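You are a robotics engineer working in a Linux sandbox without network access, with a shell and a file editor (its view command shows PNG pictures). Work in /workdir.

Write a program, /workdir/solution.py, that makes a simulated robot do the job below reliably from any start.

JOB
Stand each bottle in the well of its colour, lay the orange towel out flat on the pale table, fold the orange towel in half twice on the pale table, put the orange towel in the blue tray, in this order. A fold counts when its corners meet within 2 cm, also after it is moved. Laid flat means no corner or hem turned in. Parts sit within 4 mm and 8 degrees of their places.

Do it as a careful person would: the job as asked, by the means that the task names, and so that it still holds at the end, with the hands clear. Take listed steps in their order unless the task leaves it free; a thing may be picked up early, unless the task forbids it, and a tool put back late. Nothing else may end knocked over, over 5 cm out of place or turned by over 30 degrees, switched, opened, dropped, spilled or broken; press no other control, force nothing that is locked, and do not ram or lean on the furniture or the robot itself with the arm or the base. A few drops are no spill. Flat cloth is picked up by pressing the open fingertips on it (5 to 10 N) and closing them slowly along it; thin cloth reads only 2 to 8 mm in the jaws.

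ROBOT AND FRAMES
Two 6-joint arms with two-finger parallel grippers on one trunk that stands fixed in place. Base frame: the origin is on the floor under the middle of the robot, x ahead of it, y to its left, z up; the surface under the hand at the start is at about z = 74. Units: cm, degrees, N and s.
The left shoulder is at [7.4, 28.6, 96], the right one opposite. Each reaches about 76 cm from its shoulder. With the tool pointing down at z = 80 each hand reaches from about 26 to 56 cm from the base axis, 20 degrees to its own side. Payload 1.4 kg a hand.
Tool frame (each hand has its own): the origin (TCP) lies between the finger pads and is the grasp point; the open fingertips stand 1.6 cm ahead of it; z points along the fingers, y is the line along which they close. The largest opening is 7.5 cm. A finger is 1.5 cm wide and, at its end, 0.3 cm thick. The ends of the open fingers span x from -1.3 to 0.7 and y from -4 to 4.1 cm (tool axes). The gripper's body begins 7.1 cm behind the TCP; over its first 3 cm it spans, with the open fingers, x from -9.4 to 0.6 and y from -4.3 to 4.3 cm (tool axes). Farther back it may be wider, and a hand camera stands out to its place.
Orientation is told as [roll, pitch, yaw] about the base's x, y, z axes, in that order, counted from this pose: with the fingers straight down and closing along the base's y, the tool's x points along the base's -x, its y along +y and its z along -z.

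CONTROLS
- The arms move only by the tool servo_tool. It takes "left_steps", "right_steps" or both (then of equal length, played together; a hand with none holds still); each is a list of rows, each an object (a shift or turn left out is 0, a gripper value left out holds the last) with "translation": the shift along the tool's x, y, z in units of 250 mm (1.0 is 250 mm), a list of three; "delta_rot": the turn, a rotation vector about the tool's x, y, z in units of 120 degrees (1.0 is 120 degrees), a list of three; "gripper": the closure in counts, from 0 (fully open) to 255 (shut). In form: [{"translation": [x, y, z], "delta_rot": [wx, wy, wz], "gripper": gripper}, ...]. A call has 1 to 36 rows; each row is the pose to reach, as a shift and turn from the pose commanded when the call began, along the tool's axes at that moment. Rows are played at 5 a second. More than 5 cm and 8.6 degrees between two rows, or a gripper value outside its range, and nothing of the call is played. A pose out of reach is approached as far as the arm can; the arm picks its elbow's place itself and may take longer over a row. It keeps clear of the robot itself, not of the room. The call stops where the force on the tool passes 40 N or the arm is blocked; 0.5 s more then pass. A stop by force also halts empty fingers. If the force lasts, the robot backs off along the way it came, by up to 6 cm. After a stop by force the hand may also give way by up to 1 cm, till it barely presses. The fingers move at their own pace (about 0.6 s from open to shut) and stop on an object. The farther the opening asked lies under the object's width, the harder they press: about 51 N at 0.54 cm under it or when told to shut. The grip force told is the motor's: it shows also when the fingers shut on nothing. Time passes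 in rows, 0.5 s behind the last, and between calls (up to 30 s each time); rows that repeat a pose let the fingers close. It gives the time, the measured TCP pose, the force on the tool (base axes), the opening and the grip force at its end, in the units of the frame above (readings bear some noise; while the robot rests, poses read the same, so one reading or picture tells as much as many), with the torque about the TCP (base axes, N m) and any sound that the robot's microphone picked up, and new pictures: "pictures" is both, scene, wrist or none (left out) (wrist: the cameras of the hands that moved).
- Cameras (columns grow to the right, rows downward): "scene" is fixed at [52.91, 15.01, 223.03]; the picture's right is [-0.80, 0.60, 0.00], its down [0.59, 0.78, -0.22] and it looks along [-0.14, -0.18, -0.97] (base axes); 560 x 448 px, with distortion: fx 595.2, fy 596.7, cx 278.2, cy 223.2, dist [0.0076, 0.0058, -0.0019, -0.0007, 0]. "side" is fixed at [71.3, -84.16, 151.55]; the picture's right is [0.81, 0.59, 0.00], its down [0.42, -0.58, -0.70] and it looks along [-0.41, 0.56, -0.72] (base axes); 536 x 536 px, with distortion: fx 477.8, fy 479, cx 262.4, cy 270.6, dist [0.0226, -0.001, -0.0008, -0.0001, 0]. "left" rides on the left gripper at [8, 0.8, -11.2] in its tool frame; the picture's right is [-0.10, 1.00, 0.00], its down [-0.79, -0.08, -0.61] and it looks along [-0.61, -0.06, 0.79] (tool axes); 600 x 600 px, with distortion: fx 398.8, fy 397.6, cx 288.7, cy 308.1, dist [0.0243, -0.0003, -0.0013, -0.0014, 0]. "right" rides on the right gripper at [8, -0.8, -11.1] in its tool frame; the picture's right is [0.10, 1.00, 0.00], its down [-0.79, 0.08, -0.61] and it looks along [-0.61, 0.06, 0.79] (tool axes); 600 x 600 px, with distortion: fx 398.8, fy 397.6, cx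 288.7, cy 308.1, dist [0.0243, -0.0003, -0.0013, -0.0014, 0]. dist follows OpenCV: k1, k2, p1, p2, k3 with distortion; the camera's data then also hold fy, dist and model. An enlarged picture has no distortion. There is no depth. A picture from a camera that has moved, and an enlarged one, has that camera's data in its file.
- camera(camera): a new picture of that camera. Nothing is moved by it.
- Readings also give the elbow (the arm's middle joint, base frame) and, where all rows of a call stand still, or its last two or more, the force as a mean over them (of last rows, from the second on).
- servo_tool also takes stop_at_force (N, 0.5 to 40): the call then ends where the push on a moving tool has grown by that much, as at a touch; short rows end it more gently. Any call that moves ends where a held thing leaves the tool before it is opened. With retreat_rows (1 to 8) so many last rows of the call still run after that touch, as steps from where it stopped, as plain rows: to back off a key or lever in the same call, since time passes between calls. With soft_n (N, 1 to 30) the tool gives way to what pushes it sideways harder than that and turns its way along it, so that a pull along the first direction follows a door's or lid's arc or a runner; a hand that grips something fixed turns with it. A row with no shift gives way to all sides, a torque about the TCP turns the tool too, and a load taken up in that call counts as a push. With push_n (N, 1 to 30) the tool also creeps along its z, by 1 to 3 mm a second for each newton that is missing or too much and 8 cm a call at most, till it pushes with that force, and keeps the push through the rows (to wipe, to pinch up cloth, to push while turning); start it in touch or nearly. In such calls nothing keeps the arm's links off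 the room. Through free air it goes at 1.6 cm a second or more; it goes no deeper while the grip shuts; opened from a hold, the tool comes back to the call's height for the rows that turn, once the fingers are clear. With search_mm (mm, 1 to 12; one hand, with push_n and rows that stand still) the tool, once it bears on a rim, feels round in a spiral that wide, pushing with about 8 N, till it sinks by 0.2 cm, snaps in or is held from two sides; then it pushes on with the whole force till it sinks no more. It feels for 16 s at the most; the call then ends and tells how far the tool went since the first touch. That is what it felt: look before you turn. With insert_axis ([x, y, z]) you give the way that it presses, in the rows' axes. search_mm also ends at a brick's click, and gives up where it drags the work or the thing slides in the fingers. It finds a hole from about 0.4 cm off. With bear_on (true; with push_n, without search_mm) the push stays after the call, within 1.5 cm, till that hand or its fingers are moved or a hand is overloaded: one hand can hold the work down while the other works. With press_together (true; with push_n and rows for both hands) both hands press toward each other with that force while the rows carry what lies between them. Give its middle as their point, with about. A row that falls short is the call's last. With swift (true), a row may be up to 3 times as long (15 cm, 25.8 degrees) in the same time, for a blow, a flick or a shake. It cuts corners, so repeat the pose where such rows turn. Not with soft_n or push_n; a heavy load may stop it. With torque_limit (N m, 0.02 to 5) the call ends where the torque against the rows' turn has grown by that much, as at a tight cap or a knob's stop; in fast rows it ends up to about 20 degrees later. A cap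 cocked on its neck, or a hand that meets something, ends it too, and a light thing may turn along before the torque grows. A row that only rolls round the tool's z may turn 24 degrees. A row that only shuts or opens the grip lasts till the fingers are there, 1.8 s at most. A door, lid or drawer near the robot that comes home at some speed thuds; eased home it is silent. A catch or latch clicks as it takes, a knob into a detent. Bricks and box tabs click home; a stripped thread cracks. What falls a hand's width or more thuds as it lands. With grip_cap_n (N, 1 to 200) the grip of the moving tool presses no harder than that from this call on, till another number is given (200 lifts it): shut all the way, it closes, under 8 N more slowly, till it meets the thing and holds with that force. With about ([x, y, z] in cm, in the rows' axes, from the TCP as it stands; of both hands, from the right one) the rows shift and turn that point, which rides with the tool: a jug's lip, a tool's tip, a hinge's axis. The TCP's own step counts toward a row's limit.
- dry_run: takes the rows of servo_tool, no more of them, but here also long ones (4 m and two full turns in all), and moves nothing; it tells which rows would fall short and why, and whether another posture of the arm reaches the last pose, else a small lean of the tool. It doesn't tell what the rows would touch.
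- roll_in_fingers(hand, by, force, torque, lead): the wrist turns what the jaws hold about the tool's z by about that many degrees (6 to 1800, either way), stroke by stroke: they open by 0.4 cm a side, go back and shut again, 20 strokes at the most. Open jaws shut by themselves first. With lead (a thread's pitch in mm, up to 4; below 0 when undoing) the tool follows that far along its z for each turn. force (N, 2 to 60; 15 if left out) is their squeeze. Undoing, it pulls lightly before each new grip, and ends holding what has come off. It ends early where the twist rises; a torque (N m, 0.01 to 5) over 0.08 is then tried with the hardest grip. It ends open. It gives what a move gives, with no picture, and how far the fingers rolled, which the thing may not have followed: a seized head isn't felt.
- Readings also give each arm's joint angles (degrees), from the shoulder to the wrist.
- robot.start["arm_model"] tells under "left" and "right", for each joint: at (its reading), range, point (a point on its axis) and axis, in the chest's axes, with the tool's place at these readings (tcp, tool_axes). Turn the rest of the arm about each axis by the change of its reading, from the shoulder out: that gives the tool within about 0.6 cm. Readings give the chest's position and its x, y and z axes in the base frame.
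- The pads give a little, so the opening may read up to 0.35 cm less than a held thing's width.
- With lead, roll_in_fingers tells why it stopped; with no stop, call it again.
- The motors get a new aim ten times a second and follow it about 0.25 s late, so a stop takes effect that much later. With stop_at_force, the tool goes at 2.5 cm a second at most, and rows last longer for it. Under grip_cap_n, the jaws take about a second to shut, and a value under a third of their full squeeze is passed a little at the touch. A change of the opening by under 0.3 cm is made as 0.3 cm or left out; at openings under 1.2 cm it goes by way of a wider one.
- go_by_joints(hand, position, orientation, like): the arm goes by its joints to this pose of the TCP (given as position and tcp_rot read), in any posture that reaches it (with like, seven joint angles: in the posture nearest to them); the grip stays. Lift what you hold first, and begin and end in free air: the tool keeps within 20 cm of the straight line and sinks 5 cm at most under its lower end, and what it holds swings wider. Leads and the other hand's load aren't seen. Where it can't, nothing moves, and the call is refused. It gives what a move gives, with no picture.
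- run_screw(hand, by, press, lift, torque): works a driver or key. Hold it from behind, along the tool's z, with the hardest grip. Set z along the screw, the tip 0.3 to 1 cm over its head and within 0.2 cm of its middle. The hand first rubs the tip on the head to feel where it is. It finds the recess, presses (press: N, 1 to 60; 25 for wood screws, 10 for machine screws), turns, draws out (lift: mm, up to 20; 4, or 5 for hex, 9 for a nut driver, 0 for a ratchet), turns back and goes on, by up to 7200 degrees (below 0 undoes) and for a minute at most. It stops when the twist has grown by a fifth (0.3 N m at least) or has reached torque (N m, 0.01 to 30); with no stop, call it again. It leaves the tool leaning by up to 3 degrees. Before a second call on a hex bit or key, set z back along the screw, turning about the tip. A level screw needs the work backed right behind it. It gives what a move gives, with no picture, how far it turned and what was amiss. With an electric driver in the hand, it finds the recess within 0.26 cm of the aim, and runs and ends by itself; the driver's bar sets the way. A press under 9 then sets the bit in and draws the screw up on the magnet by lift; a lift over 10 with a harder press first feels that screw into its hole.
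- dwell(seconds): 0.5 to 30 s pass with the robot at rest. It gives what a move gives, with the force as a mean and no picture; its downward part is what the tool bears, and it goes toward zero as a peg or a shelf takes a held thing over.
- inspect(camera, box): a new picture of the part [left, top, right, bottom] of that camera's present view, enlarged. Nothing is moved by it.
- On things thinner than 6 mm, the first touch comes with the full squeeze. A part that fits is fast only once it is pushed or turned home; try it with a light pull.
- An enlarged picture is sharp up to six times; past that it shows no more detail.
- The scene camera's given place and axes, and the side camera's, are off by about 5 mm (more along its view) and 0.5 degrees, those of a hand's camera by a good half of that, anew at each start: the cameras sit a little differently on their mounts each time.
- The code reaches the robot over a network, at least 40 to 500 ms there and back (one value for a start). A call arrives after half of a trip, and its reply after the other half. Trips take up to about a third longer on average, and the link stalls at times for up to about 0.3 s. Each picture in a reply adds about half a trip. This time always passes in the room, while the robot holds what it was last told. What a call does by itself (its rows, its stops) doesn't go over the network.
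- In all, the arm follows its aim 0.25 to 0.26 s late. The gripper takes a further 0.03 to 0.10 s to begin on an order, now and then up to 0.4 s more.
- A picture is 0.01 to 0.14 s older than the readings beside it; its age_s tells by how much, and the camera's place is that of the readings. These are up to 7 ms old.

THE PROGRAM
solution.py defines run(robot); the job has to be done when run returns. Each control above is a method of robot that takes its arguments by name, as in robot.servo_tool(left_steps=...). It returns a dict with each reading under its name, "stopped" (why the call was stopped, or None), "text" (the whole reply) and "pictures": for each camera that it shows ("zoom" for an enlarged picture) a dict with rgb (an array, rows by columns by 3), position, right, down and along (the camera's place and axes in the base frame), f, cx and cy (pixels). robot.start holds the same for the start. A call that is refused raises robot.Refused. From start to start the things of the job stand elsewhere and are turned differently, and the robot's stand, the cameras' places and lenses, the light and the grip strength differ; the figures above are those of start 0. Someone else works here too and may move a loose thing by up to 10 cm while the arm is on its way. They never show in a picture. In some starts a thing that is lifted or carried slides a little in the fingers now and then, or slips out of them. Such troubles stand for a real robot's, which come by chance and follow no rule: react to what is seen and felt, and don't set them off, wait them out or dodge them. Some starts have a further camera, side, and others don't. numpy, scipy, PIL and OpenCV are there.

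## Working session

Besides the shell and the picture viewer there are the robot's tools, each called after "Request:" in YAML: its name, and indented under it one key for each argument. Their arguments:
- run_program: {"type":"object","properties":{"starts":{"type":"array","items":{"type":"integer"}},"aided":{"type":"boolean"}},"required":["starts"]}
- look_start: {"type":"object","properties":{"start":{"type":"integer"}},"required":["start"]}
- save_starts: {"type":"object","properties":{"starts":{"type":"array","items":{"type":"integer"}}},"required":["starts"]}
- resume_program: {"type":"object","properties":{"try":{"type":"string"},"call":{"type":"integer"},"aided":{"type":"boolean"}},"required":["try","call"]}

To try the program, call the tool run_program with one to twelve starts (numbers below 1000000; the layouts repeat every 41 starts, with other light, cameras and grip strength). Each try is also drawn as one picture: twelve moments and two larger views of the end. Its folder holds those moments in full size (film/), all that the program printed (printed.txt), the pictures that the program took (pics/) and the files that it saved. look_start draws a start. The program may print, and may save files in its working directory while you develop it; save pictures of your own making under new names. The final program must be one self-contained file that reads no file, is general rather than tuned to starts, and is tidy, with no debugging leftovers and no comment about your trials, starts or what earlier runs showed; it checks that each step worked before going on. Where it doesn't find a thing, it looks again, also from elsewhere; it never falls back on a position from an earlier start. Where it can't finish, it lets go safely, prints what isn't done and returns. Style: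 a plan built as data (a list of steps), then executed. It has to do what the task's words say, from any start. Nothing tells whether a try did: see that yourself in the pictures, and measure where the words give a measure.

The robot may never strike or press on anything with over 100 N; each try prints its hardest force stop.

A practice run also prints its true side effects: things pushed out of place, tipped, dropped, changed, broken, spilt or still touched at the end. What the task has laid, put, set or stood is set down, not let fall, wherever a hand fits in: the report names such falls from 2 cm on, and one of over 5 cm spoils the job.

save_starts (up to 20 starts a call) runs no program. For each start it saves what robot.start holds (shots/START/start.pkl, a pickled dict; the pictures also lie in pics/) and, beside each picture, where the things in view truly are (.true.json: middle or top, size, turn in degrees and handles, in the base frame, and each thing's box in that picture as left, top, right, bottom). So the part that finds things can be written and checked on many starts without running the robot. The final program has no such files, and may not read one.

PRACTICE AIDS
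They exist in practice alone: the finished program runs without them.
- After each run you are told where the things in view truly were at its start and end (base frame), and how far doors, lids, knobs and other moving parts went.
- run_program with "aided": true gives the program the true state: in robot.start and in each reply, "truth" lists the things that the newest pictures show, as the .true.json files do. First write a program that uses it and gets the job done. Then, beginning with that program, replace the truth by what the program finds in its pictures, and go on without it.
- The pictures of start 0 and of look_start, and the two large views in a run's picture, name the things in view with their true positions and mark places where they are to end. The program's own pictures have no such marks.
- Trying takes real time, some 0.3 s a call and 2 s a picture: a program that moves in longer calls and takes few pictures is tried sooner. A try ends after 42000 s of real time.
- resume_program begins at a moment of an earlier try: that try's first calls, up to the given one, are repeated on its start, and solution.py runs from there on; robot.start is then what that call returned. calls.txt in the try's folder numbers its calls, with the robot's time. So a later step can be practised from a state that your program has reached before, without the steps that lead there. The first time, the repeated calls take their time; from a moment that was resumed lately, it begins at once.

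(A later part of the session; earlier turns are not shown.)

```bash
cd /workdir; cat src/p8_towel.py
```

```text
# ---------------------------------------------------------------- laying the towel flat

WORK_AREA = Grid((17, -62), (70, 16), 4)
HIGH_REACH = 73.8


def survey_tray(rig, room):
    for _ in range(3):
        view = rig.look(TABLE.corners())
        with contextlib.suppress(Trouble):
            room.tray = find_tray(view, behind_arms(rig, view.table_points()))
            break
    return view


def survey_towel(rig, room, height=LAYER):
    """With the arms out of the way, find the tray and the towel's outline."""
    raise_hands(rig, room.obstacles())
    clear_view(rig, WORK_AREA.points(), room.obstacles())
    hidden = partial(behind_arms, rig)
    rough = find_towel(survey_tray(rig, room), hidden).points[::8]
    room.towel = find_towel(rig.look(np.vstack([rough + way for way in circle(3, count=8)])),
                            hidden, height)
    dbg_towel(room)  #dbg


def plan_lane(obstacles):
    """The room beside the flat towel where it fits best, and the frame of its near edge there."""
    x, y, facing = combinations((23, 25, 27), np.arange(-24, 3, 0.5), range(-16, 17, 4))
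    x += abs(facing) / 5
    hems = at_height(combinations(np.linspace(-3, 48, 35), TOWEL_WIDTH * np.r_[-0.5, 0.5]).T, 0)
    points = at_height(np.c_[x, y], BOARD_Z)[:, None] + hems @ turn_by(-facing[:, None] * UP)
    gap = np.min([box_distance(box, at_height(points, box.pose.p[2])).min(1) for box in obstacles], 0)
    best = np.argmin(np.maximum(6 - gap, 0) ** 2 + 99 * (gap < -0.4) + ((x - 23) / 2) ** 2
                     + ((y + 5) / 8) ** 2 + (facing / 8) ** 2)
    return gap[best], frame([x[best], y[best], TABLE_Z], facing[best])


def push_tray(rig, room, by):
    """Push the tray's outer wall: from within to move it aside, and from without to bring it back."""
    before, obstacles = room.tray.p, room.obstacles(but=["tray"])
    wall = -TRAY_SIZE[1] / 2 + 0.2 + 0.9 * np.sign(by)
    tips = placed(room.tray, [[0, wall + 2 * np.sign(by), 2], [0, wall - by, 2]])
    yaw, lean = combinations(bearing(room.tray.R[:, 1]) - np.r_[0, 180], range(-24, 25, 8))[..., None]
    ways = tip_pose(tips, attitude(yaw + [0, 0], lean))
    cost = (lean[:, 0] / 10) ** 2 + awkwardness(rig, "right", ways, obstacles, 7.0).max(1)
    cost += awkwardness(rig, "right", aloft(chosen(ways, np.s_[:, 0])), obstacles, 7.0)
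    dbg("push tray", by, cost.min(), yaw[cost.argmin()], lean[cost.argmin()])  #dbg
    if np.isinf(cost.min()):
        raise Trouble("the tray's wall is out of reach")
    start, end = (chosen(ways, (cost.argmin(), k)) for k in (0, 1))
    hover(rig, {"right": start}, room.obstacles(), 7.0)
    rig.go("right", start, stop_at_force=12)
    room.tray_shift += by
    rig.move({"right": [end, shifted(end, unit(start.p - end.p))]}, speed=5)
    rig.move({"right": [shifted(rig.arms["right"].aim, 4 * UP)]})
    survey_towel(rig, room)
    dbg("tray moved", (before - room.tray.p) @ room.tray.R)  #dbg
    room.tray_shift += np.clip((before - room.tray.p) @ room.tray.R[:, 1] / by - 1, -1, 0.3) * by


def spare_room(room, by=0.0):
    """The room beside the flat towel if the tray is moved aside by so much."""
    tray = slab(shifted(room.tray, -by * room.tray.R[:, 1]), TRAY_SIZE, 0.5)
    return plan_lane(room.obstacles(but=["tray"]) + [tray])[0]


def make_room(rig, room):
    """Move the tray aside as far as the towel needs, over bare table only."""
    need = next((by for by in (3, 4.5, 6, 7.5, 9) if spare_room(room, by) > 4.3), 10)
    beyond = TRAY_SIZE[1] / 2 + np.arange(3.0, need + 2)
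    rows = placed(room.tray, at_height(combinations(-beyond, range(-17, 18))[::-1].T, 0))
    clear_view(rig, rows, room.obstacles())
    view = rig.look(rows)
    taken = (sample(wooden(view), view.pixel(rows)) < 0.5) & view.shows(rows, 2) & ~behind_arms(rig, rows)
    blocked = beyond[taken.reshape(len(beyond), -1).mean(1) > 0.15] - TRAY_SIZE[1] / 2
    dbg("make room", need, taken.reshape(len(beyond), -1).mean(1))  #dbg
    by = np.min(blocked - 1.5, initial=need)
    if by < 1:
        raise Trouble("there is no bare table beside the tray")
    push_tray(rig, room, by)


def confirm_towel(rig, room, hand, point):
    """Make sure, by the camera of a hovering hand, that the towel still lies as it did at this point."""
    view, loop = rig.hand_view(hand), room.towel.points
    inward = unit(np.cross(UP, np.roll(loop, -8, 0) - np.roll(loop, 8, 0)))
    near = norm((loop - point)[:, :2]) < 9
    bare = wooden(view) & (tint(view)[..., 0] < 0.24)
    cloth = coloured(view, "orange") & (view.rgb[..., 0] > 110)
    for depth, wrong in ((2.5, bare), (-2.5, cloth)):
        probes = np.array([at_height(loop + depth * inward, z)[near] for z in (TABLE_Z, point[2])])
        seen = view.shows(probes).all(0)
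        dbg("confirm", hand, depth, seen.sum(), np.sum(sample(wrong, view.pixel(probes)).min(0) > 0.5))  #dbg
        if np.sum(sample(wrong, view.pixel(probes)).min(0) > 0.5) > 0.3 * seen.sum() + 3:
            raise Trouble("the towel is not where it was")


def take_edge(rig, room, lane, corners):
    """Pinch up the corners of the towel's near edge; gives the hands' yaws, and their span when taut."""
    line, corners, pinches, then = edge_between(*corners), dict(zip(HANDS, corners)), {}, {}
    for hand, side in HANDS.items():
        anchor = corners[hand] + line.R @ [3.5, -2.7 * side, LAYER]
        pinches[hand] = Pinch(anchor, bearing(line.R[:, 0]) - side * SPLAY, 5.8, 1.5)
        end = Pose(placed(lane, local(line, anchor) + 3 * UP), lane.R)
        then[hand] = joined(end, inverted(Pose(anchor, line.R)))
    cost, poses = plan_pinches(rig, pinches, room.obstacles(), 6, then)
    dbg("take edge", cost, {h: (yaw_of(p.R).round(), p.R[:, 2]) for h, p in poses.items()})  #dbg
    if np.isinf(cost):
        raise Trouble("the towel's corners are out of reach")
    hover(rig, poses, room.obstacles(), pinches["left"].opening)
    for hand in HANDS:
        confirm_towel(rig, room, hand, corners[hand] + 1.4 * UP)
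    pinned = pinch_cloth(rig, pinches, poses)
    dbg_hold(rig)  #dbg
    insets = sum(side * (corners[hand] - pinned[hand]) @ line.R[:, 1] for hand, side in HANDS.items())
    return ({hand: yaw_to_cloth(pinches[hand], poses[hand]) for hand in HANDS},
            TOWEL_WIDTH + 1.4 - insets)


def corner_pairs(outline):
    """Pairs of a left and a right corner, the likeliest ends of a near, short edge first."""
    pairs = []
    for left, right in itertools.permutations(find_corners(outline), 2):
        line, apart = edge_between(left.point, right.point), norm(left.point - right.point)
        facing = abs(bearing(line.R[:, 0]))
        if facing < 100 and 9 < apart < 36:
            cloth = local(line, outline.points)[:, 0]
            doubt = (np.sqrt(min(left.flaw, 16)) + np.sqrt(min(right.flaw, 16))
                     + max(facing - 30, 0) / 10 + line.p[0] / 4 + min(-cloth.min(), cloth.max()) / 3
                     + abs(apart - TOWEL_WIDTH) / (4 if apart < TOWEL_WIDTH else 2))
            pairs.append((doubt, left, right))
    return [pair[1:] for pair in sorted(pairs, key=lambda pair: pair[0])]


def open_edge(outline):
    """The left and right end of a short edge that lies open toward the robot, if there is one."""
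    if area_within(outline.points) < 0.5 * TOWEL_LENGTH * TOWEL_WIDTH:
        return None
    for left, right in corner_pairs(outline):
        facing = bearing(left.point - right.point) - 90
        if (abs(norm(left.point - right.point) - TOWEL_WIDTH + 0.8) < 1.8 and abs(facing) < 45
                and all(corner.flaw < 6 and abs(wrapped(bearing(corner.inward) - facing + 45 * side)) < 20
                        for corner, side in ((left, 1), (right, -1)))):
            return left.point, right.point
    return None


def tip_pinches(outline, tip, depth):
    """Pinches at a tip of the towel, and beside it in case it lies against something."""
    for steps in (0, 10, -10, 20, -20):
        loop = np.roll(outline.points, -norm(outline.points - tip).argmin() - steps, 0)
        inward = unit(np.cross(UP, loop[10] - loop[-10]))
        yield Pinch(loop[0] + depth * inward + 1.4 * UP, bearing(inward), 6.2, 8.0 if depth < 6.2 else 3.0)


def take_tip(rig, room, lane, hands, tips, depth=4.3):
    """Pinch up the first of these tips that is in reach; gives the hand and its yaw to the cloth."""
    for tip, hand in itertools.product(tips, hands):
        later = Pose(placed(lane, [15, 12 * HANDS[hand], 10]), lane.R @ turn("z", -18 * HANDS[hand]))
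        for pinch in tip_pinches(room.towel, tip, depth + 0.5 * (room.misses % 3)):
            then = {hand: joined(later, inverted(frame(pinch.anchor, pinch.inward)))}
            # Only one way round leaves the wrist the turn that it needs to hang the towel up.
            cost, poses = plan_pinches(rig, {hand: pinch}, room.obstacles(), 12, then, [90 * HANDS[hand]])
            dbg("tip", hand, pinch.anchor, round(pinch.inward), cost)  #dbg
            if np.isfinite(cost):
                hover(rig, poses, room.obstacles(), pinch.opening)
                room.misses += 1
                pinch_cloth(rig, {hand: pinch}, poses)
                room.misses = 0
                return hand, yaw_to_cloth(pinch, poses[hand])
    raise Trouble("no tip of the towel is in reach")


def tips_near(outline, spot, spread):
    """The outline's tips, those first that are likeliest the corner which is looked for at a spot."""
    return [corner.point for corner in sorted(find_corners(outline), key=lambda corner: (
        norm(corner.point - spot) / spread + np.sqrt(min(corner.flaw, 25))))]


# The yaw of a hand to cloth that it caught from below, and that so leaves it on its camera's side.
CAUGHT = 180
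HANG_HEIGHT = 67.0


def hang(rig, room, lane, hand, yaw):
    """Let the towel hang from one hand alone, high over the lane."""
    other = opposite(hand)
    if rig.arms[other].opening < 3:
        rig.set_jaws([other], FULL_OPENING, rest=2)
    raise_hands(rig, room.obstacles(), [other])
    make_way(rig, other, room.obstacles() + [hanging_room(rig, hand)])
    over = partial(station, {hand: yaw}, Pose(lane.p * [1, 0.55, 1], lane.R), 15)
    halfway = (rig.arms[hand].tip[2] - TABLE_Z + HANG_HEIGHT) / 2
    carry(rig, [over(halfway, 0, -110, 60, 45), over(HANG_HEIGHT, 0, -180, 40, 90)], room.obstacles(), speed=18)


def hanging_room(rig, hand):
    return Box(frame(rig.arms[hand].tip - 28 * UP, 0), 16 * UP, 9.0)


def level_poses(rig, hand, point, obstacles, places, lean, roll, dislike):
    """Nearly level poses that face a point from these places (back, down).

    dislike gives the cost of the bearing that they face.
    """
    yaw, more, twist = combinations(range(-140, 141, 10), (-20, -13, -6, 0, 6), (-30, -15, 0, 15, 30))
    R = attitude(yaw, lean + more) @ turn_by(np.outer(roll + twist, UP))
    poses = [Pose(point - back * heading(yaw) - down * UP, R) for back, down in places]
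    motion = norm(inverse(hand, poses[0]) - inverse(hand, rig.arms[hand].aim))
    cost = dislike(yaw) + (more / 12) ** 2 + (twist / 25) ** 2 + (motion / 150) ** 2 + sum(
        awkwardness(rig, hand, pose, obstacles + [PLATE_BERTH], FULL_OPENING) for pose in poses)
    k = cost.argmin(); dbg("level pose", hand, point, yaw[k], lean + more[k], roll + twist[k], cost[k])  #dbg
    if np.isinf(cost.min()):
        raise Trouble("the hanging towel's end is out of reach")
    return [chosen(pose, cost.argmin()) for pose in poses]


def find_lowest(rig, room, hand):
    """The lowest point of the hanging towel, as a hand's camera sees it from two sides at its level."""
    top, obstacles = rig.arms[opposite(hand)].tip, room.obstacles()
    lowest, sights = top - 49 * UP, []

    def seen_already(yaw):
        return sum((np.maximum(45 - abs(wrapped(yaw - bearing(ray))), 0) / 12) ** 2 for _, ray in sights[-1:])

    for _ in range(6):
        pose, = level_poses(rig, hand, lowest, obstacles, [(15, -4)], 72, 0, seen_already)
        approach(rig, {hand: pose}, obstacles + [hanging_room(rig, opposite(hand))],
                 opening=FULL_OPENING, rest=1)
        sight = sight_lowest(rig.hand_view(hand))
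        if not sight:
            lowest = top + 0.75 * (lowest - top)
        elif abs(sight[1][2]) > 0.22:
            lowest = lowest + 0.7 * (crossing([sight], lowest)[0] - lowest)
        else:
            sights = sights[-1:] + [sight]
            lowest, miss = crossing(sights, lowest)
            dbg("lowest", lowest - top, miss, sight[1]); dbg("     ", *_true_towel())  #dbg
            if sights[0][1] @ sight[1] < 0.95 and miss < 1.3 and norm((lowest - top)[:2]) < 16:
                return lowest
        lowest = top + np.clip(lowest - top, [-10, -10, -55], [10, 10, -22])
    raise Trouble("the hanging towel's end cannot be made out")


def catch_lowest(rig, room, hand):
    """Take the lowest point of the hanging towel, which is always a corner.

    The hand comes with its camera up, so that its slanting fingers reach no cloth higher up.
    """
    top, obstacles = rig.arms[opposite(hand)].tip, room.obstacles()
    for attempt in range(3):
        goal = find_lowest(rig, room, hand) + (1.9 + 0.7 * attempt) * UP
        start, *way = level_poses(rig, hand, goal, obstacles, [(9, 2.5), (-0.3, 2.5), (-0.3, 0)], 80, 180,
                                  lambda yaw: heading(yaw) @ (goal - top) / 4)
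        approach(rig, {hand: start}, obstacles + [hanging_room(rig, opposite(hand))])
        rig.go(hand, *way, speed=14)
        if PICS: rig.hand_view(hand)  #dbg
        rig.set_jaws([hand], 0.0)
        for _ in range(3):
            rig.call("dwell", seconds=0.8)
            if rig.arms[hand].opening < 1:
                break
        if PICS: rig.hand_view(hand); dbg("caught", hand_span(rig), rig.arms[hand].opening, *_true_towel())  #dbg
        if hand in holding(rig):
            return
        rig.go(hand, start, opening=FULL_OPENING)
    raise Trouble(f"the {hand} hand missed the hanging towel's end")


def tip_over(rig, room, lane, yaws, high):
    """Turn the towel that hangs from the high hand end over end, with the other hand at its foot."""
    length = 0.92 * hand_span(rig)
    span = max(0.54 * length, 19)
    top, drop = HANG_HEIGHT - 5, np.sqrt(max(length ** 2 - span ** 2, 0))
    first, last = (station(yaws, shifted(lane, HANDS[hand] * (6 - span / 2) * lane.R[:, 1]), 15,
                           paired(hand, top, top - drop), span, paired(hand, -140, -60), 60,
                           paired(hand, 70, 30)) for hand in (high, opposite(high)))
    level = station(yaws, lane, 13, top - drop / 2, max(length, span), -90, 60, 30)
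    if PICS: carry(rig, [first, level], room.obstacles(), speed=18); dbg_side(rig, 32)  #dbg
    if PICS: return carry(rig, [last], room.obstacles(), speed=18)  #dbg
    carry(rig, [first, level, last], room.obstacles(), speed=18)


# Speed, rest and places (ahead, height) that lay a hanging towel away from the robot. Its free end
# has to touch down slowly and at a flat angle, or the hem gets tucked under.
< truncated lines 287-405 >
...e_towel(rig, room, edge_between(*edge), [0], [6],
                    [((5, aside), (5, -aside)) for aside in (11, 9)])
        survey_towel(rig, room)
        return
    if edge and room.tries["edge"] < 5:
        yaws, span = lift_edge(rig, room, lane, edge)
        lay_out = draw_out if room.laid is shake_out else shake_out
    else:
        unfolding, room.laid = room.laid == "folded", None
        yaws, span = take_short_edge(rig, room, lane, unfolding)
        lay_out = shake_out
    room.laid, room.tries["edge"] = lay_out, 0
    lay_out(rig, room, lane, yaws, span)
    dbg("LAID", lay_out.__name__)  #dbg
    survey_towel(rig, room)


def lies_flat(room):
    sharp = [corner for corner in find_corners(room.towel) if corner.flaw < 8]
    return len(sharp) == 4 and has_size(room, WHOLE_WIDTH, WHOLE_LENGTH, 1.2)


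# ---------------------------------------------------------------- folding and putting away

WHOLE_LENGTH, WHOLE_WIDTH = (43.5, 46.2), (27.8, 31.6)
HALF_LENGTH, HALF_WIDTH = (20.2, 23.8), (12.5, 16.5)

# The hands pinch so many layers, at least half from the far edge and inset from the sides, with their
# jaws so far open. They lift them through places (height, lean), and lay them down in legs (speed,
# rest, places (ahead, height, lean)). They lean so far that the bend under them makes up for the bend at the table.
Fold = namedtuple("Fold", "layers half inset opening lifting laying")
FIRST_FOLD = Fold(1, 22.6, 2.0, 5.0, [(12, 0), (23.5, 20)], [
    (12, 4, [(39, 23, 56)]), (6, 0, [(37, 21.8, 56), (24, 15.3, 56)]), (12, 0, [(16, 7, 40), (10, 2, 25)])])
SECOND_FOLD = Fold(2, 14.4, 2.6, 7.4, [(8, 0), (14.5, 20)], [
    (12, 4, [(31, 14, 56)]), (5, 0, [(30, 11, 56), (23, 7, 56)]), (8, 0, [(17, 2.8, 42)])])


def plan_slide(rig, obstacles, now, goal, spots):
    """The cost and the hands' ways for sliding the towel by two spots on it."""
    twist = wrapped(bearing(goal.R[:, 0]) - bearing(now.R[:, 0]))
    yaw, lean, later = combinations(range(-180, 180, 15), *[range(-30, 31, 15)] * 2)[..., None]
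    shares = np.linspace(0, 1, 7)
    frames = Pose(now.p + np.minimum(2 * shares[:, None], 1) * (goal.p - now.p),
                  turn("z", shares * twist) @ now.R)
    R = attitude(yaw + shares * twist, lean + shares * (later - lean))
    ways = {hand: tip_pose(frames.p + frames.R @ at_height(spot, 2 * LAYER), R)
            for hand, spot in zip(HANDS, spots)}
    return best_pair(ways, {
        hand: (np.hypot(lean, later)[:, 0] / 30) ** 2
        + awkwardness(rig, hand, way, obstacles, 6.0).max(1)
        + awkwardness(rig, hand, aloft(chosen(way, np.s_[:, 0])), obstacles, 6.0)
        for hand, way in ways.items()})


def slide_towel(rig, room, now, twists, places, holds):
    """Press open fingers on the towel and slide it, with the first of these choices that will do."""
    obstacles = room.obstacles()
    lane = plan_lane(obstacles)[1]
    for twist, ahead, spots in itertools.product(twists, places, holds):
        goal = Pose(placed(lane, [ahead, 0, 0]), lane.R @ turn("z", twist))
        cost, ways = plan_slide(rig, obstacles, now, goal, spots)
        dbg("slide", spots, twist, cost, {h: (yaw_of(w.R)[[0, -1]], w.R[[0, -1], 2, 0]) for h, w in ways.items()})  #dbg
        if np.isfinite(cost):
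            break
    else:
        raise Trouble("the towel cannot be slid from where it lies")
    hover(rig, {hand: chosen(way, 0) for hand, way in ways.items()}, obstacles, 6.0)
    rig.travel({hand: [chosen(way, 0)] for hand, way in ways.items()}, speed=8, loaded=True)
    rig.travel({hand: [chosen(way, k) for k in (0, 0, 0, *range(len(way.p)))]
                for hand, way in ways.items()}, speed=5, push_n=2)
    rig.move({hand: [shifted(arm.aim, 2.5 * UP)] for hand, arm in rig.arms.items()})


def turn_towel(rig, room):
    """Slide the halved towel round, so that its hems lie to the right."""
    sheet = fit_sheet(room.towel)
    facing = bearing(sheet.pose.R[:, 0]) - 90 * (sheet.sides[0] < sheet.sides[1])
    slide_towel(rig, room, frame(sheet.pose.p, facing), (-92, -80), (18.5, 15.5),
                [((-7.5, aside), (7.5, -aside)) for aside in (10.5, 7.5)])
    survey_towel(rig, room, 2 * LAYER)


def plan_middle(rig, room, fold, lane):
    """The cost, the ends of the line where the crease is to be, and the pinches and poses there."""
    corners, (ahead, height, lean) = fit_sheet(room.towel).corners, fold.laying[-1][2][-1]
    # The far hem hung free, and so lies straightest.
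    sides = corners[:2] - corners[[3, 2]]
    ends = corners[[3, 2]] + np.maximum(norm(sides) / 2, fold.half)[:, None] * unit(sides)
    line, aside = edge_between(*ends), norm(ends[0] - ends[1]) / 2 - fold.inset
    pinches = {hand: Pinch(placed(line, [fold.opening / 2, side * aside, fold.layers * LAYER]),
                           bearing(line.R[:, 0]), fold.opening, 0, 0) for hand, side in HANDS.items()}
    goal = Pose(placed(lane, [ahead, 0, height]), lane.R @ turn("y", -lean))
    cost, poses = plan_pinches(rig, pinches, room.obstacles(), 0.5,
                               dict.fromkeys(HANDS, joined(goal, inverted(line))))
    dbg("plan middle", cost, line.p, {h: (yaw_of(p.R).round(), p.R[:, 2]) for h, p in poses.items()})  #dbg
    return cost, ends, pinches, poses


def take_middle(rig, room, fold, lane):
    """Pinch up both ends of the towel's middle line; gives the hands' yaws and that line."""
    if plan_middle(rig, room, fold, lane)[0] > 16:
        slide_towel(rig, room, fit_sheet(room.towel).pose, [0], [16],
                    [((-share * fold.half, 9.5), (-share * fold.half, -9.5)) for share in (0.6, 0.4)])
        survey_towel(rig, room, fold.layers * LAYER)
    cost, ends, pinches, poses = plan_middle(rig, room, fold, lane)
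    if np.isinf(cost):
        raise Trouble("the towel's middle is out of reach")
    hover(rig, poses, room.obstacles(), fold.opening)
    for hand, point in zip(HANDS, ends):
        confirm_towel(rig, room, hand, point + (fold.layers * LAYER + 0.8) * UP)
        descend(rig, hand, shifted(poses[hand], UP), 0.15)
    pinned = pinch_cloth(rig, pinches, {hand: shifted(arm.aim, -UP) for hand, arm in rig.arms.items()}, True)
    dbg("pinned", {h: local(edge_between(*ends), p) for h, p in pinned.items()}, [a.opening for a in rig.arms.values()]); dbg_hold(rig, True)  #dbg
    return {hand: yaw_to_cloth(pinches[hand], poses[hand]) for hand in HANDS}, edge_between(*ends)


def fold_towel(rig, room, fold):
    """Lift the towel by its middle till the halves hang together, and draw them back to the robot."""
    obstacles = room.obstacles()
    lane = plan_lane(obstacles)[1]
    yaws, line = take_middle(rig, room, fold, lane)
    over, span, room.laid = partial(station, yaws), hand_span(rig) + 0.4, "folded"
    stations = [over(line, 0, height, span, 0, 25, lean) for height, lean in fold.lifting]
    for speed, rest, places in fold.laying:
        stations += [over(lane, ahead, height, span, 0, 30, lean) for ahead, height, lean in places]
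        carry(rig, stations, obstacles, 9, speed=speed, rest=rest)
        dbg_side(rig, 18)  #dbg
        stations = []
    let_go(rig, dict.fromkeys(HANDS, -lane.R[:, 0]), obstacles)
    room.packet_facing = 0.0
    survey_towel(rig, room, 2 * fold.layers * LAYER)


def has_size(room, across, ahead, ragged=2.4):
    """Whether the towel is a neat rectangle whose sides are within these bounds."""
    sheet = fit_sheet(room.towel)
    least, most = np.transpose(2 * [across, ahead])
    return sheet.ragged < ragged and np.all((least < sheet.sides) & (sheet.sides < most))


def is_turned(room):
    return has_size(room, HALF_LENGTH, WHOLE_WIDTH)


def is_halved(room):
    return has_size(room, WHOLE_WIDTH, HALF_LENGTH) or is_turned(room)


def is_quartered(room, ragged=2.4):
    return has_size(room, HALF_LENGTH, HALF_WIDTH, ragged) or has_size(room, HALF_WIDTH, HALF_LENGTH, ragged)


def is_stowed(room):
    inside = np.all(abs(local(room.tray, room.towel.points))[:, :2] < TRAY_SIZE[:2] / 2)
    return inside and is_quartered(room, 4)


def tray_walls(tray):
    length, width, height = TRAY_SIZE
    return [slab(shifted(tray, tray.R @ [x * length / 2, y * width / 2, 0]),
                 np.array([abs(y) * length, abs(x) * width, height]) + 0.2)
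            for x, y in ((1, 0), (-1, 0), (0, 1), (0, -1))]


def sloping(hand, yaw, line, place, tilt):
    """A station for a hand whose fingers, one above the other, lean along a line by tilt."""
    return {hand: Pose(placed(line, place), line.R @ attitude(yaw, 0, -np.sign(yaw) * tilt))}, 8


def take_spine(rig, room, spine):
    """Nip the folded towel's second crease like a book's spine; gives the tool's axes in its frame.

    A deeper bite would take in more of the upper half than of the lower, and drag it askew.
    The left hand leans away from the hems, to leave room there for the right one.
    """
    hand, obstacles, widths = "left", room.obstacles(), np.r_[np.arange(6.5, 1.2, -0.5), 0]
    pinch = Pinch(placed(spine, [2.0, -1.5, 5.8]), bearing(spine.R[:, 0]), widths[0], 56.0)
    cost, poses = plan_pinches(rig, {hand: pinch}, obstacles, 4, None, [-90], (24, 30, 36))
    dbg("spine", cost, yaw_of(poses[hand].R), poses[hand].R[:, 2])  #dbg
    if np.isinf(cost):
        raise Trouble("the folded towel is out of reach")
    hover(rig, poses, obstacles, pinch.opening)
    confirm_towel(rig, room, hand, spine.p + 3.5 * UP)
    descend(rig, hand, poses[hand], 0.2)
    aim = rig.arms[hand].aim
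    rig.move({hand: [closed_to(pinch, aim, max(width, 1)) for width in widths]}, opening=widths)
    check_hold(rig, [hand])
    dbg_hold(rig)  #dbg
    return spine.R.T @ aim.R


def to_upper_finger(R):
    return R[..., 1] * np.sign(R[..., 2:, 1])


def plan_scoop(rig, obstacles, hems):
    """The cost, the yaw and the right hand's way from beyond the spine, along under the hems."""
    yaw, tilt = combinations([-90], (60, 64, 68, 72))
    R = hems.R @ attitude(yaw, 0, -np.sign(yaw) * tilt)
    way = [tip_pose(placed(hems, [*place, 0.7]) + FULL_OPENING / 2 * to_upper_finger(R), R)
           for place in ((0.5, 8.5), (3.5, 6), (3.5, 0))]
    cost = ((tilt - 75) / 6) ** 2 + sum(
        awkwardness(rig, "right", poses, obstacles + [PLATE_BERTH], FULL_OPENING)
        for poses in (aloft(way[0]), *way))
    return cost.min(), yaw[cost.argmin()], [chosen(poses, cost.argmin()) for poses in way]


def take_hems(rig, room):
    """Clamp all layers of the folded towel flat at its hems; gives the yaw and the hems' frame.

    The left hand turns the towel by its spine and lifts that, so that a finger can get underneath.
    """
    sheet, obstacles = fit_sheet(room.towel), room.obstacles()
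    edges = [edge_between(sheet.corners[k - 1], sheet.corners[k]) for k in range(4)]
    k = np.argmax([edge.R[:, 0] @ heading(room.packet_facing) for edge in edges])
    nip = take_spine(rig, room, edges[k])

    def turned(edge, twist):
        centre = sheet.pose.p + min(abs(twist) / 10, 3) * edges[k].R[:, 1]
        return Pose(centre + turn("z", twist) @ (edge.p - sheet.pose.p), turn("z", twist) @ edge.R)

    def lifting(twist, height):
        spine = turned(edges[k], twist)
        return {"left": joined(spine, Pose(np.r_[1.4 + height ** 2 / 45, -1.5, height], turn("y", 36) @ nip))}, 7

    cost, yaw, way, twist = min(
        ((*plan_scoop(rig, obstacles, turned(edges[k - 3], twist)),
          twist) for twist in np.arange(-10, -61, -10) - bearing(edges[k].R[:, 0])),
        key=lambda plan: plan[0] + abs(plan[3]) / 100)
    dbg("scoop", cost, yaw, twist, way[0].R[:, 2])  #dbg
    if np.isinf(cost):
        raise Trouble("the folded towel's hems are out of reach")
    room.packet_facing += twist
    carry(rig, [lifting(share * twist, 2.6) for share in (0, 0.33, 0.67, 1)] + [lifting(twist, 6.5)],
          obstacles, speed=5)
    hover(rig, {"right": way[0]}, obstacles, FULL_OPENING)
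    descend(rig, "right", way[0], 0.25)
    if PICS: rig.hand_view("right")  #dbg
    beneath, under = (shifted(rig.arms["right"].aim, pose.p - way[0].p) for pose in way[1:])
    if PICS: rig.go("right", beneath, speed=6); rig.hand_view("right")  #dbg
    rig.go("right", beneath, under, speed=5)
    if PICS: rig.hand_view("right")  #dbg
    carry(rig, [lifting(twist, 3.5)], obstacles, speed=6)
    widths = np.r_[np.arange(7.0, 1.2, -0.6), 0]
    rig.move({"right": [shifted(under, (max(width, 1.6) - FULL_OPENING) / 2 * to_upper_finger(under.R))
                        for width in widths]}, opening=widths)
    dbg_hold(rig, True)  #dbg
    rig.set_jaws(["left"], [1.5, 2.5, 3.5, 4.5])
    raise_hands(rig, obstacles, ["left"])
    make_way(rig, "left", obstacles)
    check_hold(rig, ["right"])
    return yaw, turned(edges[k - 3], twist)


def plan_lay(rig, obstacles, tray, yaw):
    """How far along the tray the right hand can begin to lay the towel, and how far it can lean at the end."""
    def cost(ahead, height, tilt):
        ahead, tilt = np.broadcast_arrays(ahead, tilt)
        return awkwardness(rig, "right", tip_pose(
            tray.p + np.outer(ahead, tray.R[:, 0]) + height * UP,
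            tray.R @ attitude(yaw, 0, -np.sign(yaw) * tilt)), obstacles + [PLATE_BERTH], 3.6)

    ahead, tilt = np.arange(17.5, 3, -2), np.arange(10, 61, 5)
    first = np.argmin(cost(ahead, 24, 60) + cost(ahead, 18, 60) - ahead)
    last = np.argmin(cost(-7.3, 2.4, tilt) + cost(-11, 5.4, tilt - 15) - tilt)
    dbg("lay", ahead[first], tilt[last])  #dbg
    return ahead[first], tilt[last]


def put_in_tray(rig, room):
    """Carry the folded towel by its hems, and lay it along the tray toward the robot.

    Its hanging end is drawn in over the far rim, which keeps its halves together.
    """
    yaw, hems = take_hems(rig, room)

    def along(line, *places):
        return [sloping("right", yaw, line, [ahead, 0, height], tilt) for ahead, height, tilt in places]

    carry(rig, along(hems, (5, 8, 62), (9, 16, 58), (12, 24, 58)), room.obstacles(), speed=10)
    dbg_hold(rig, True)  #dbg
    for _ in range(3):
        tray, obstacles = room.tray, room.obstacles(but=["tray"]) + tray_walls(room.tray)
        first, tilt = plan_lay(rig, obstacles, tray, yaw)
        carry(rig, along(tray, (first, 24, 60)), obstacles, speed=10)
        survey_tray(rig, room)
        if norm(room.tray.p - tray.p) < 2:
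            break
    dbg_side(rig, 18)  #dbg
    carry(rig, along(room.tray, (first, 18, 60), (0.7 * first, 14.5, 60)), obstacles, speed=5)
    dbg_side(rig, 18)  #dbg
    carry(rig, along(room.tray, (0.3 * first, 10, 55), (-2, 5.5, min(tilt + 15, 55)), (-7.3, 2.2, tilt)),
          obstacles, speed=6)
    dbg_hold(rig, True)  #dbg
    aim = rig.arms["right"].aim
    rig.move({"right": [shifted(aim, tilt / 55 * to_upper_finger(aim.R))]}, speed=3, opening=[2, 3, 3.8],
             loaded=True)
    rig.move({"right": [tip_pose(*along(room.tray, (-11, 5.4, tilt - 15))[0][0]["right"])]}, speed=8)
    survey_towel(rig, room, 4 * LAYER)
```

```bash
cd /workdir; sed -n 283,410p src/p8_towel.py
```

```text
# Speed, rest and places (ahead, height) that lay a hanging towel away from the robot. Its free end
# has to touch down slowly and at a flat angle, or the hem gets tucked under.
LAYING_AWAY = [(12, 4, [(1.5, 45.5)]), (6, 0, [(3, 44.5), (18, 37.5)]), (15, 0, [(26, 28), (33, 17), (37, 5)])]


def take_next_tip(rig, room, lane, hands, spot):
    """Let the first of these hands go, and pinch up the tip of the towel that lies near a spot."""
    let_go(rig, {hands[0]: lane.R[:, 0]}, room.obstacles())
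    clear_view(rig, spot + circle(12), room.obstacles(), hands)
    room.towel = find_towel(rig.look_around(spot, 26), partial(behind_arms, rig))
    dbg_side(rig)  #dbg
    tips = [tip for tip in tips_near(room.towel, spot, 2.5) if norm(tip - spot) < 15]
    return take_tip(rig, room, lane, hands, tips[:2])


def trail_corner(rig, room, lane, hand):
    """Trail a caught corner out and pinch it from the table, so that the towel hangs open from it."""
    hang(rig, room, lane, hand, CAUGHT)
    carry(rig, [station({hand: CAUGHT}, lane, ahead, height, 12, -150, 60, lean) for ahead, height, lean
                in ((9, 42, 45), (8, 19, 40), (19, 12, 35), (30, 3, 25))], room.obstacles(), speed=17)
    spot = at_height(rig.arms[hand].tip, TABLE_Z) + 2 * lane.R[:, 0]
    return take_next_tip(rig, room, lane, [hand, opposite(hand)], spot)


def exchange_corner(rig, room, lane, yaws, hand):
    """Lay a hand's end of the diagonal away, and take the corner beside the other end; gives its yaw."""
    pair = partial(paired, hand)
    for speed, rest, places in LAYING_AWAY:
        carry(rig, [station(yaws, lane, pair(ahead, 9), pair(height + 1, 9), 24, pair(-130, -50), 60, pair(45, 0))
                    for ahead, height in places], room.obstacles(), speed=speed, rest=rest)
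    return take_next_tip(rig, room, lane, [hand], placed(lane, [8, 12 * HANDS[hand], 0]))[1]


def stretch(rig, room, lane, yaws):
    """Lift the towel and draw it taut between the hands; gives the span for that."""
    over, slack = partial(station, yaws, lane, 12), max(0.85 * hand_span(rig), 17)
    carry(rig, [over(24, slack, -SPLAY, 60), over(42, slack, -10, 60)], room.obstacles())
    carry(rig, [over(42, 52, -35, 60)], room.obstacles(), stop_at_force=7)
    dbg("span", slack, hand_span(rig) - 0.7)  #dbg
    dbg_side(rig, 32)  #dbg
    return hand_span(rig) - 0.7


def take_short_edge(rig, room, lane, unfolding):
    """Go from corner to corner of the crumpled towel, up to a short edge; gives the yaws and span.

    The hand that came second leads the next time, since its side of the towel hangs out best.
    """
    spot = placed(lane, [5, 12 * HANDS[room.lead], 0])
    tips = tips_near(room.towel, spot, 9) + list(room.towel.points[::30])
    # With both fingertips on the cloth, a pinch takes the top layer alone and so undoes folds.
    high, yaw = take_tip(rig, room, lane, [room.lead, opposite(room.lead)], tips, 7.2 if unfolding else 4.3)
    mishaps = 0
    for _ in range(7):
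        low = room.lead = opposite(high)
        dbg_cap()  #dbg
        yaws = {high: yaw, low: CAUGHT}
        try:
            hang(rig, room, lane, high, yaw)
            catch_lowest(rig, room, low)
            diagonal = hand_span(rig) > 47
            tip_over(rig, room, lane, yaws, high)
            if not diagonal:
                high, yaw = low, CAUGHT
                high, yaw = trail_corner(rig, room, lane, low)
                continue
            yaws[low] = exchange_corner(rig, room, lane, yaws, low)
            span = stretch(rig, room, lane, yaws)
            if 20.5 < span < 31.5:
                return yaws, span
        except Trouble:
            dbg("MISHAP", sys.exc_info()[1])  #dbg
            mishaps += 1
            if mishaps > 2 or high not in holding(rig):
                raise
    raise Trouble("no short edge of the towel came to hand")


def shake_out(rig, room, lane, yaws, span):
    """Lay the hanging towel away from the robot, so that its free end lies open."""
    for speed, rest, places in LAYING_AWAY:
        carry(rig, [station(yaws, lane, *place, span, 0, 60) for place in places], room.obstacles(),
              speed=speed, rest=rest)
    let_go(rig, dict.fromkeys(yaws, -lane.R[:, 0]), room.obstacles())


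def hand_span(rig):
    return norm(rig.arms["left"].tip - rig.arms["right"].tip)


def lift_edge(rig, room, lane, corners):
    """Lift the towel by the corners of its near edge; gives the hands' yaws and span."""
    yaws, span = take_edge(rig, room, lane, corners)
    over = partial(station, yaws, edge_between(*corners))
    carry(rig, [over(4, 9, span, -SPLAY, 30), over(8, 28, span, -SPLAY / 2, 45)], room.obstacles(), speed=16)
    return yaws, span


def draw_out(rig, room, lane, yaws, span):
    """Set the hanging towel's free end down far away, and draw the rest back to the robot."""
    over, obstacles = partial(station, yaws, lane), room.obstacles()
    reach = next(ahead for ahead in np.arange(52, 0, -0.5) if all(
        norm((placed(lane, [ahead, side * span / 2, 0]) - shoulder(hand))[:2]) < HIGH_REACH
        for hand, side in HANDS.items()))
    carry(rig, [over(26, 47, span, 0, 60), over(reach, 45.5, span, 0, 60)], obstacles, speed=16, rest=4)
    carry(rig, [over(reach - back, height, span, 0, 60) for back, height in ((0, 43.3), (3, 41.3), (7, 38.5))],
          obstacles, speed=6)
    carry(rig, [over(reach - 19, 27, span, -10, 45), over(max(reach - 30, 11), 16, span, -20, 30),
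                over(6.5, 7, span, -SPLAY, 20), over(0.5, 1.6, span, -SPLAY, 15)],
          obstacles + [PLATE_BERTH._replace(rounding=3.8)], speed=11)
    dbg_hold(rig)  #dbg
    let_go(rig, {hand: -lane.R @ heading(-side * SPLAY) for hand, side in HANDS.items()},
           obstacles, (0.7, 1.8))


def flatten_towel(rig, room):
    """Hanging free opens one end of the towel, so it is laid out one way and then the other."""
    lane, edge = plan_lane(room.obstacles())[1], room.laid != "folded" and open_edge(room.towel)
    room.tries["edge"] += 1
    if edge and room.tries["edge"] == 2:
        slide_towel(rig, room, edge_between(*edge), [0], [6],
                    [((5, aside), (5, -aside)) for aside in (11, 9)])
        survey_towel(rig, room)
        return
    if edge and room.tries["edge"] < 5:
        yaws, span = lift_edge(rig, room, lane, edge)
```

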